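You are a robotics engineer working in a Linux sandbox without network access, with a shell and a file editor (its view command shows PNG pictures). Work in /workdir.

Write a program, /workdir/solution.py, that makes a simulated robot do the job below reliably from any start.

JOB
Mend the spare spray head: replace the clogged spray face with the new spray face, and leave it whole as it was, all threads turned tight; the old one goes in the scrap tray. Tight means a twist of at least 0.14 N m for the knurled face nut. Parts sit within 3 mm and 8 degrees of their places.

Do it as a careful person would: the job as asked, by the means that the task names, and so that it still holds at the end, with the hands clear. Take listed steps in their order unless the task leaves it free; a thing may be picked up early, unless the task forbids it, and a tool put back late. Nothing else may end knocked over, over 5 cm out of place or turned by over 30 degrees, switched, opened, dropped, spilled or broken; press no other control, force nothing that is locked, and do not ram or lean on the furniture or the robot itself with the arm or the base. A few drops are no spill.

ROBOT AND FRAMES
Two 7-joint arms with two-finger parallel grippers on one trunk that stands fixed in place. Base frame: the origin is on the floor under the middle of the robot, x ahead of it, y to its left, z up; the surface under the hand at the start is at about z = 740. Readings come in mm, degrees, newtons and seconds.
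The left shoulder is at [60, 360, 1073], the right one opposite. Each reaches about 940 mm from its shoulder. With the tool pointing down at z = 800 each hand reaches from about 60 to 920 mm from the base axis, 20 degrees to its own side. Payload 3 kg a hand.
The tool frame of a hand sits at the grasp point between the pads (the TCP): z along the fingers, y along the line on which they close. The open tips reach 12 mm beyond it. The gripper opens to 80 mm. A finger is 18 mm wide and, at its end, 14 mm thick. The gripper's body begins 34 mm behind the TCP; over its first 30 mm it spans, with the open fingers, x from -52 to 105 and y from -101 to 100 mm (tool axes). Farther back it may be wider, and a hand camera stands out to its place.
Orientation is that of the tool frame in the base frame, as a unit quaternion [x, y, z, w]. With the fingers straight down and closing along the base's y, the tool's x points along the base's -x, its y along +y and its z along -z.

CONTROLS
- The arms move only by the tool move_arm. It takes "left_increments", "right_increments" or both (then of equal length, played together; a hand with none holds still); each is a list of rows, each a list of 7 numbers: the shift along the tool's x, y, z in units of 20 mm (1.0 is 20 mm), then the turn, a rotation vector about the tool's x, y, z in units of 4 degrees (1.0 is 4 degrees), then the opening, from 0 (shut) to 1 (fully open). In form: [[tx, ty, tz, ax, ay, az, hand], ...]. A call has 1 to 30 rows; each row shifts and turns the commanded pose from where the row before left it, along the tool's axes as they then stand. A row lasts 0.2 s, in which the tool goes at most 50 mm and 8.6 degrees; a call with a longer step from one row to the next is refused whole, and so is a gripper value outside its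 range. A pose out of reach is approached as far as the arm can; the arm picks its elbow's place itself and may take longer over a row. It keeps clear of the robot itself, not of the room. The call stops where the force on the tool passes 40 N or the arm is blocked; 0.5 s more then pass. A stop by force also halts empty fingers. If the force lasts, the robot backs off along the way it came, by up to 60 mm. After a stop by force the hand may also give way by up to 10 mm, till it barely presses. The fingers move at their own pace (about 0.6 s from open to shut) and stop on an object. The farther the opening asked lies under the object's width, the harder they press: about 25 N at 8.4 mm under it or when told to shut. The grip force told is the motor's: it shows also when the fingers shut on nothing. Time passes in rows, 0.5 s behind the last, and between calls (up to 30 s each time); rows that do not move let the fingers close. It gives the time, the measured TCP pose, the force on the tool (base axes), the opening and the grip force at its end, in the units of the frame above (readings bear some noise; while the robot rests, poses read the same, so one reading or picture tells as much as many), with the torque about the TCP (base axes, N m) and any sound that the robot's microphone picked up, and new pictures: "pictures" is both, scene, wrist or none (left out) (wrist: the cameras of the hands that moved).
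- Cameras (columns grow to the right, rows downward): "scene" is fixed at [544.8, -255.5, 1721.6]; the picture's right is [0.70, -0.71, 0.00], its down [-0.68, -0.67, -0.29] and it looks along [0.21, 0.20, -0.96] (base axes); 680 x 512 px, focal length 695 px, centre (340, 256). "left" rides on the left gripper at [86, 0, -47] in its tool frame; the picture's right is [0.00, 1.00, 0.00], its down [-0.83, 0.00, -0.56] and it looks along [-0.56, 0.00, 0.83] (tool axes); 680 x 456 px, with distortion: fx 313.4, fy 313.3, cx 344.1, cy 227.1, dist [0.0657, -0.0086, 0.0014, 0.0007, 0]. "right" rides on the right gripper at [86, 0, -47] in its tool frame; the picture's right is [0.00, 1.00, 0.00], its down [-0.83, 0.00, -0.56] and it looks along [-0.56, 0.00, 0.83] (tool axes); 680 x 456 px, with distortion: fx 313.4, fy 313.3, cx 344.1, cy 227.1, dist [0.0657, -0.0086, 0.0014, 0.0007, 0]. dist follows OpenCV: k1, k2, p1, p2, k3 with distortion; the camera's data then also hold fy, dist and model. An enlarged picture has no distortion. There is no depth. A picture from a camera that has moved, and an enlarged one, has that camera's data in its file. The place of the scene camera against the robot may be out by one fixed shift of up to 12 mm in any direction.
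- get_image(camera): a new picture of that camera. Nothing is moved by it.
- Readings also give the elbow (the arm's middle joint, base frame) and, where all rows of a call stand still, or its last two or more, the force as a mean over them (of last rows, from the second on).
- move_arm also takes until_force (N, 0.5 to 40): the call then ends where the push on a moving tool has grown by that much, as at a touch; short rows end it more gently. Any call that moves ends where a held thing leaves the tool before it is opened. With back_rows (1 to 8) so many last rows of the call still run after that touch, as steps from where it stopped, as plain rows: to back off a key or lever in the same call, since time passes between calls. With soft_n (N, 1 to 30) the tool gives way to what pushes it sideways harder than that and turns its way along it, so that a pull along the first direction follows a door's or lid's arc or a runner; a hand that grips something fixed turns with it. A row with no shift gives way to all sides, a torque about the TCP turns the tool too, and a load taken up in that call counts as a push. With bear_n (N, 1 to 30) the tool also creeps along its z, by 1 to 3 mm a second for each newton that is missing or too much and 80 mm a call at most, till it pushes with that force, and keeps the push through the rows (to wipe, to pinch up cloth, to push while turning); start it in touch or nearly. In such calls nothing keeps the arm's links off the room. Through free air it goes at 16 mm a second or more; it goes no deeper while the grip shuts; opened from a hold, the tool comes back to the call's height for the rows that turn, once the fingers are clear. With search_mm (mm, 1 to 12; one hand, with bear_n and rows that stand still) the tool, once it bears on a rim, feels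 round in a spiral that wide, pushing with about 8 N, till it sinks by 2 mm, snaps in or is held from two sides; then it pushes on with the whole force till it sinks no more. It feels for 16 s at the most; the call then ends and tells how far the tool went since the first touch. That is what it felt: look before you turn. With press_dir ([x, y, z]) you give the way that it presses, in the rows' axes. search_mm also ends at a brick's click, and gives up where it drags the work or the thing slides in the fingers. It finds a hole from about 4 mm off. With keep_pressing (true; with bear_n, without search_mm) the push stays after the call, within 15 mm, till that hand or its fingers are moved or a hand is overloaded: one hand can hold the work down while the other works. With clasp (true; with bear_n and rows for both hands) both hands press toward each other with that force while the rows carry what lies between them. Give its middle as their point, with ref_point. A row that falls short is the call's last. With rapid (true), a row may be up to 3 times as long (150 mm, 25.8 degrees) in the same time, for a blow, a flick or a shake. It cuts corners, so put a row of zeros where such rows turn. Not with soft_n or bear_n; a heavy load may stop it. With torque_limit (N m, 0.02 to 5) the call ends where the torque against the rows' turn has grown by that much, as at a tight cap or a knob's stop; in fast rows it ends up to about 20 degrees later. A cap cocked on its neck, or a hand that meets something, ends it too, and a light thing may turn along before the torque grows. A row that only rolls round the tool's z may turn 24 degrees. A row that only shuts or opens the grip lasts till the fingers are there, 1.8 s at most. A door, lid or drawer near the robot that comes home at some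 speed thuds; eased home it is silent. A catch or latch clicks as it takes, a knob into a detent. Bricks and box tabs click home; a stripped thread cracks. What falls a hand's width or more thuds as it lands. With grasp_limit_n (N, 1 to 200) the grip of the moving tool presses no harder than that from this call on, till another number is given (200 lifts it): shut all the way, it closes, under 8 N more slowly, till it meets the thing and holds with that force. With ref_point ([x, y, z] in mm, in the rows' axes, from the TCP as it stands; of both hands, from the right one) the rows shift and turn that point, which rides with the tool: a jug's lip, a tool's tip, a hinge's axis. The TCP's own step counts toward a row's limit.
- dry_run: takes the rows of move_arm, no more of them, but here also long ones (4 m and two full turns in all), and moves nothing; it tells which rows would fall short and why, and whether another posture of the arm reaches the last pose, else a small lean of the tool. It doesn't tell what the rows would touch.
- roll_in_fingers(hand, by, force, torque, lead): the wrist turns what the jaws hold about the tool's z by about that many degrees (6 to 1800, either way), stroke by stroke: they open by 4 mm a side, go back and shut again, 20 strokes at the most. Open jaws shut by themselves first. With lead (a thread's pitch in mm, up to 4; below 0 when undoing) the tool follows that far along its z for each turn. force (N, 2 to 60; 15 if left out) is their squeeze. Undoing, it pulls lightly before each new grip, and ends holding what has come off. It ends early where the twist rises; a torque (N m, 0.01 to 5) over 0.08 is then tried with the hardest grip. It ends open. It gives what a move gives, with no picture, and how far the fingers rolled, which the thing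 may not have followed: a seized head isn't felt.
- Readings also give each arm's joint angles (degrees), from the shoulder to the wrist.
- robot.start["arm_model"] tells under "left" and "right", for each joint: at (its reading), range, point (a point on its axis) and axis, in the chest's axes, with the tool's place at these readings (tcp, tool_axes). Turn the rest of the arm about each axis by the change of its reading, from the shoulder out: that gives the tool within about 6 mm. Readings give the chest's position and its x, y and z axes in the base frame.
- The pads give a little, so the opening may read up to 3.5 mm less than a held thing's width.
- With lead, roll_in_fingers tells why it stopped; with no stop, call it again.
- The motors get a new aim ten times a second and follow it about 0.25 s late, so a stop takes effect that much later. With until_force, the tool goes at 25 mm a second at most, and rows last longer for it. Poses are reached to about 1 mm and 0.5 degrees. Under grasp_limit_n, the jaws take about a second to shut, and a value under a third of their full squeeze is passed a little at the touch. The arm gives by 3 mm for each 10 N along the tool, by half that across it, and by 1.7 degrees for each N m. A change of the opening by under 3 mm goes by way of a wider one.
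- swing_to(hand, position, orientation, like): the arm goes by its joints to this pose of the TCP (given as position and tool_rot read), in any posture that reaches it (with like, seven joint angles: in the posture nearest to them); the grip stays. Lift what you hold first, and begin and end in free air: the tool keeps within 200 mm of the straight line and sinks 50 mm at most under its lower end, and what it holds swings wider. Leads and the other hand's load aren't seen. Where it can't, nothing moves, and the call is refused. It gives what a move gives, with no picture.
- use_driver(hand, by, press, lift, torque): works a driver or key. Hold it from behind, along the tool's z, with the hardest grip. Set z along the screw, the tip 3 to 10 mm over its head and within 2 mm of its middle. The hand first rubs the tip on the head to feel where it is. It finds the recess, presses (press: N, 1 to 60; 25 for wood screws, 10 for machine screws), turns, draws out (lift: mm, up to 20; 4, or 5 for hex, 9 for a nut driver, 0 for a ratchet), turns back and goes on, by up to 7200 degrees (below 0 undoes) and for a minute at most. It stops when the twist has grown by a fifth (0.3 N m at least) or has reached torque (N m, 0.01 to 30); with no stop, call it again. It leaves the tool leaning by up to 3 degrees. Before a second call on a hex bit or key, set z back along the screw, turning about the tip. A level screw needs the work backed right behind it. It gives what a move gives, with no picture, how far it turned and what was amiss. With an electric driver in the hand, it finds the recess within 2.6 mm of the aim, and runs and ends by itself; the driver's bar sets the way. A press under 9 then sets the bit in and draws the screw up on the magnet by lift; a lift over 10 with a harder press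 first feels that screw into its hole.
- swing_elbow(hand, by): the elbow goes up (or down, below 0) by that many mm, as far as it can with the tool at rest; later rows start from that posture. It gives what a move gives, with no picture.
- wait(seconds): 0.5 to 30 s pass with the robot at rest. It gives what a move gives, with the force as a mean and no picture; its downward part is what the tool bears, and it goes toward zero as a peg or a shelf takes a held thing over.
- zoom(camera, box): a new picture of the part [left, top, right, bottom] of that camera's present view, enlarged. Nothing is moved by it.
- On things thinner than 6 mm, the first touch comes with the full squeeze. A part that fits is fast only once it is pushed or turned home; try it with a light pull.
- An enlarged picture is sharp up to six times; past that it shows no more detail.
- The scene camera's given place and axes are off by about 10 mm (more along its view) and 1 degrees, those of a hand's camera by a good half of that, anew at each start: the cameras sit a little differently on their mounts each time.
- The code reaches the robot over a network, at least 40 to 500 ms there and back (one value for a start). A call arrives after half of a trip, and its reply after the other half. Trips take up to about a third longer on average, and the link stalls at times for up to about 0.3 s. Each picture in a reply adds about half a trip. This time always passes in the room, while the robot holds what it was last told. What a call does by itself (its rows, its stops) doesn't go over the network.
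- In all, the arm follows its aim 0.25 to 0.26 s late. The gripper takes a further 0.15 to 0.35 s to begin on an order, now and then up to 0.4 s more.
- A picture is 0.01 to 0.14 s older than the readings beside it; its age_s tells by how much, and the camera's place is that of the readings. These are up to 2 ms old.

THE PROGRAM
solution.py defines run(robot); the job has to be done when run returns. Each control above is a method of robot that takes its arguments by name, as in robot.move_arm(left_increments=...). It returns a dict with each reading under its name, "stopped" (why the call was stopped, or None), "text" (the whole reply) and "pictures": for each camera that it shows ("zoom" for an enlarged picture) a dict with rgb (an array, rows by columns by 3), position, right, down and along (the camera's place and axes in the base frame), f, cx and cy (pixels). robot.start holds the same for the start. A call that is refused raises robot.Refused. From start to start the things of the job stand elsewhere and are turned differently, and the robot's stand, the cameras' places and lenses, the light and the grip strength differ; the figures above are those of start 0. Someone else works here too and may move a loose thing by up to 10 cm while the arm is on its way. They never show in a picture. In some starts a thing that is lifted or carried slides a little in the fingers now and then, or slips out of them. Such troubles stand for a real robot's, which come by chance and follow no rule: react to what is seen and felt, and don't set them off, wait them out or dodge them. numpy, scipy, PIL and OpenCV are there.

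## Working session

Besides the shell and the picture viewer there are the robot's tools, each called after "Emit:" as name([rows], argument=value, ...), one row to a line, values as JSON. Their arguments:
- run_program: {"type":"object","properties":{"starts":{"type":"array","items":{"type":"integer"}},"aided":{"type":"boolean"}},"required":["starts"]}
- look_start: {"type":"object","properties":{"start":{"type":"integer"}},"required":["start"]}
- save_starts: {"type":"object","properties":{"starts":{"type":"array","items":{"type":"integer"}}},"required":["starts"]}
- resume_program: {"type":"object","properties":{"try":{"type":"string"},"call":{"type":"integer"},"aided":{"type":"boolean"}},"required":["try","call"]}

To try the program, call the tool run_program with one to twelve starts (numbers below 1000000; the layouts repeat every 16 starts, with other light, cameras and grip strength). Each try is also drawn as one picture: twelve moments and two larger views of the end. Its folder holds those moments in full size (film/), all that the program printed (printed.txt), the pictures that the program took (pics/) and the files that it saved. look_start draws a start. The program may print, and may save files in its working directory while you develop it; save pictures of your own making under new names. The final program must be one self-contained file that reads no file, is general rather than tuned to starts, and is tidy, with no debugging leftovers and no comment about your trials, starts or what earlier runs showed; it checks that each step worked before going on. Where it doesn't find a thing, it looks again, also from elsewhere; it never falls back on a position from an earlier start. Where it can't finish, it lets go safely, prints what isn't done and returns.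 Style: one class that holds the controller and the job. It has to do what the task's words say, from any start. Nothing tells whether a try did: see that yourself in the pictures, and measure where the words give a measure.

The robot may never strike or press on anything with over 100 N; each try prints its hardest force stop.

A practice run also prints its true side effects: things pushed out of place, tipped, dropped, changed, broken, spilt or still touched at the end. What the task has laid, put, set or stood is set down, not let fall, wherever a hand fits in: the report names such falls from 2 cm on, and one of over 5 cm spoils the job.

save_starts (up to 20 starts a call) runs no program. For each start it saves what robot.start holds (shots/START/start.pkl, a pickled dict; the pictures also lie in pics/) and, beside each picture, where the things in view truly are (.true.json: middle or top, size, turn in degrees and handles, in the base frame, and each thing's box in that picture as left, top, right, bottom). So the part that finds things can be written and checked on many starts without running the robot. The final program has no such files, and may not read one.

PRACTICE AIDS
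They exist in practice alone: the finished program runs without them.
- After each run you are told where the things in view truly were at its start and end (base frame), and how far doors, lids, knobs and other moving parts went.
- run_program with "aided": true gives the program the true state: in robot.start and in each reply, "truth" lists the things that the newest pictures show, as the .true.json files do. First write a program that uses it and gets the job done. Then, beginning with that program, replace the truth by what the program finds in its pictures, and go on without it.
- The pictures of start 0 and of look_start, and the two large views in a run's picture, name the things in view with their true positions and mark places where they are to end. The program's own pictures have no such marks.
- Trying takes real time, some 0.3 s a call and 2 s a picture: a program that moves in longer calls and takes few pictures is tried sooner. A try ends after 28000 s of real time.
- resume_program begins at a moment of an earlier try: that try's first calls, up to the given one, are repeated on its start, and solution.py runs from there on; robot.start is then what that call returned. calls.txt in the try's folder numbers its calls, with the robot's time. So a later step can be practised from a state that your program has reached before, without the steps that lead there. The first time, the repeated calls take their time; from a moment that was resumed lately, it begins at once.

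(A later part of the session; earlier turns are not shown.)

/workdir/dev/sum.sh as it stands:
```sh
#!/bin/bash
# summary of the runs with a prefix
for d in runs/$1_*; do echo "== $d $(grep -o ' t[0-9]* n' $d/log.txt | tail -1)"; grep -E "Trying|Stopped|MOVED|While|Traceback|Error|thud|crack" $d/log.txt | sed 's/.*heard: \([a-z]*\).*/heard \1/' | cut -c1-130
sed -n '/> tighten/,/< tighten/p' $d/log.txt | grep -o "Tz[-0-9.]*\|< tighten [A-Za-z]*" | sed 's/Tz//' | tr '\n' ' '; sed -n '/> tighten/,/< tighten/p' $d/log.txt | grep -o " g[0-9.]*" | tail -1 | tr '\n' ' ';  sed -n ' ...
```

View /workdir/runs/055_start60012/film.png

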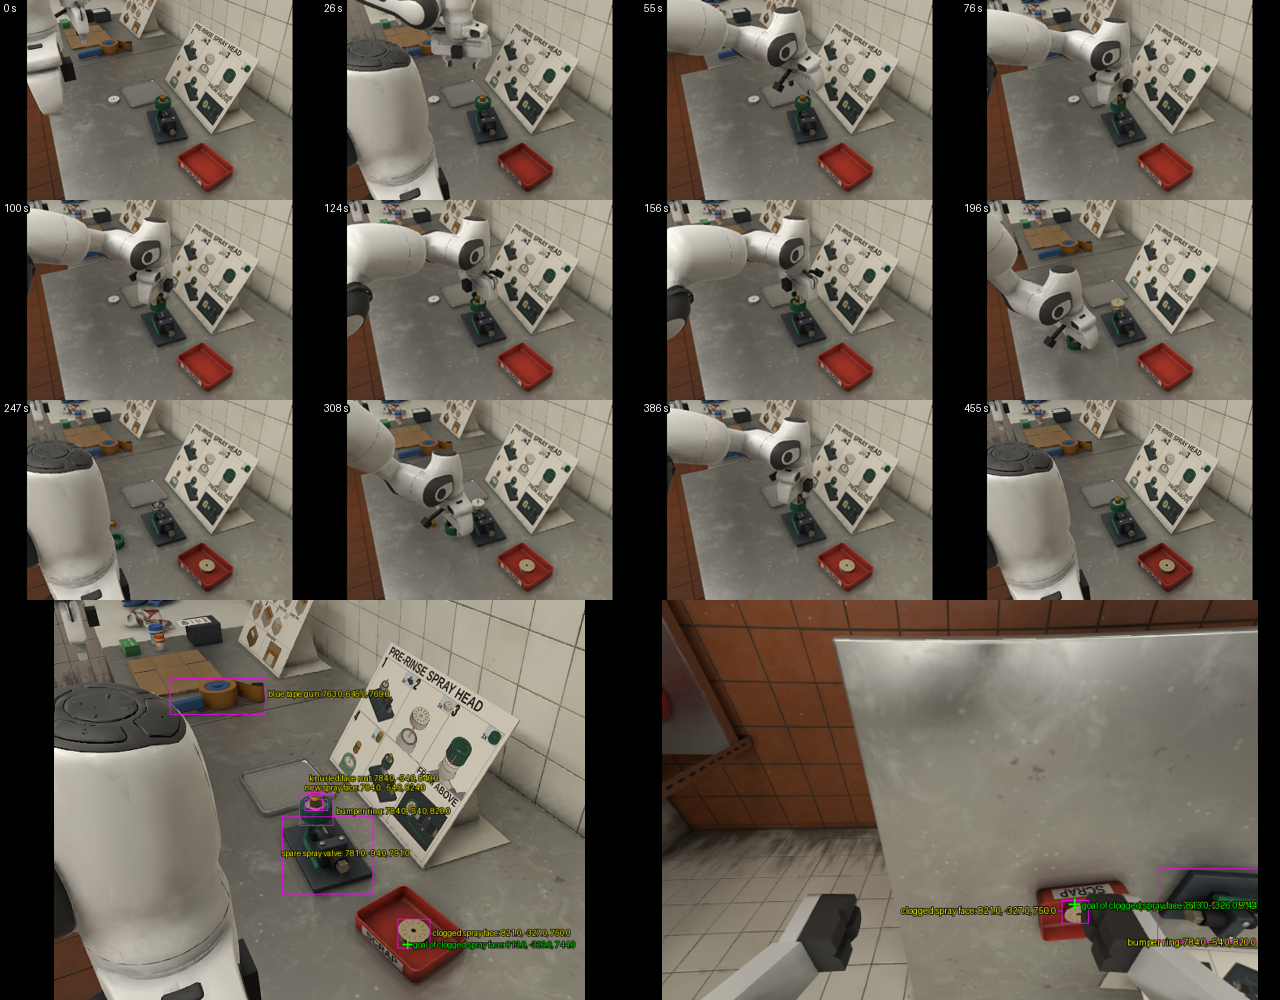

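View /workdir/runs/055_start66002/film.png

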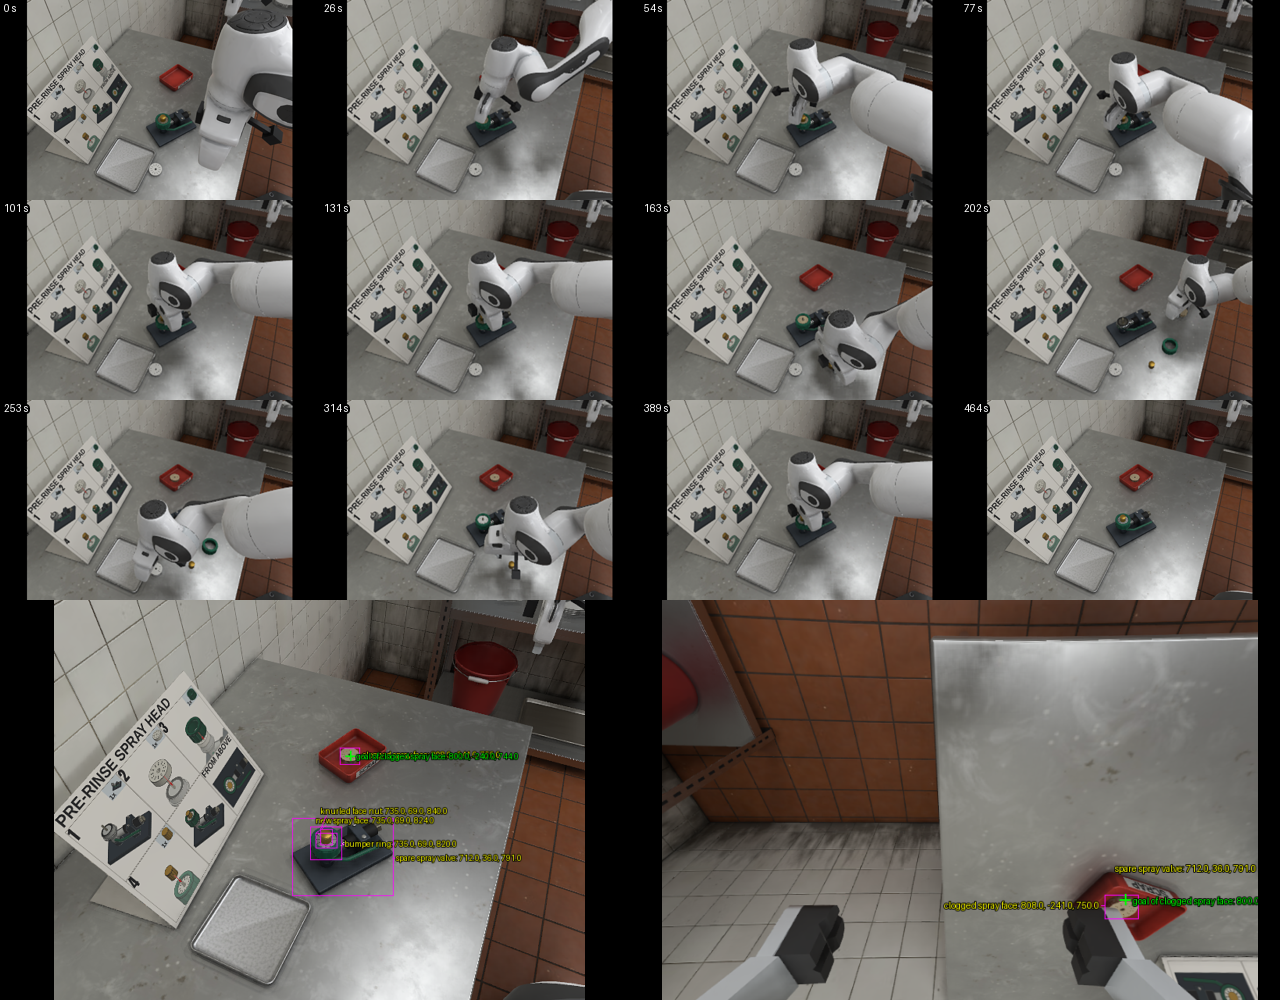

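```bash
cd /workdir; dev/sum.sh 045; sed -n '/> tighten/,/< tighten/p' runs/045_start44004/log.txt | cut -c1-260; cat runs/055_*/printed.txt; for d in runs/055_*; do cmp $d/solution.py solution.py; done; diff solution.py dev/final_v3.py && echo same; grep -n "open(\|truth\|pickle\|imwrite" solution.py
```

```text
== runs/045_start44004  t391 n
-0.08 < tighten True 0.03 < tighten False  g21.7 ]y-24 ]y-31 < nut_height -0.20
== runs/045_start48008  t492 n
Trying again: the clogged spray face has left the fingers.
   MOVED knurled face nut [501.0, 100.0, 751.0] [481.0, 112.0, 751.0] -1.0 tilt 87
Trying again: the knurled face nut has left the fingers.
Trying again: something is in the hand's way.
-0.18 < tighten True 0.05 < tighten False  g28.2 ]y-39 ]y-44 < nut_height -0.20
  > tighten 0.18
   . t369 n20 l 739.3,166.0,848.9 e0.3,-0.0,51 F0.4,-0.2,0.3 Tz-0.08 o21.5 g21.7 j-9,88,8,49,62 el1245 stopped in row 3 (left hand): the torque grew by the amount asked; the commanded pose is now the measured one knurled f[739, 165, 840]y-24t0
  < tighten True  cpu0.0
  > tighten 0.27
   . t379 n20 l 738.8,165.6,848.8 e0.2,0.1,-9 F0.7,-3.6,0.3 Tz0.03 o21.3 g21.7 j2,88,-2,49,8 el1247  knurled f[739, 165, 840]y-31t0
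  < tighten False  cpu0.0
Trying again: the bumper ring has left the fingers.
Trying again: the bumper ring has left the fingers.
Trying again: the new spray face has left the fingers.
Trying again: the knurled face nut has left the fingers.
Trying again: the bumper ring has left the fingers.
same
```

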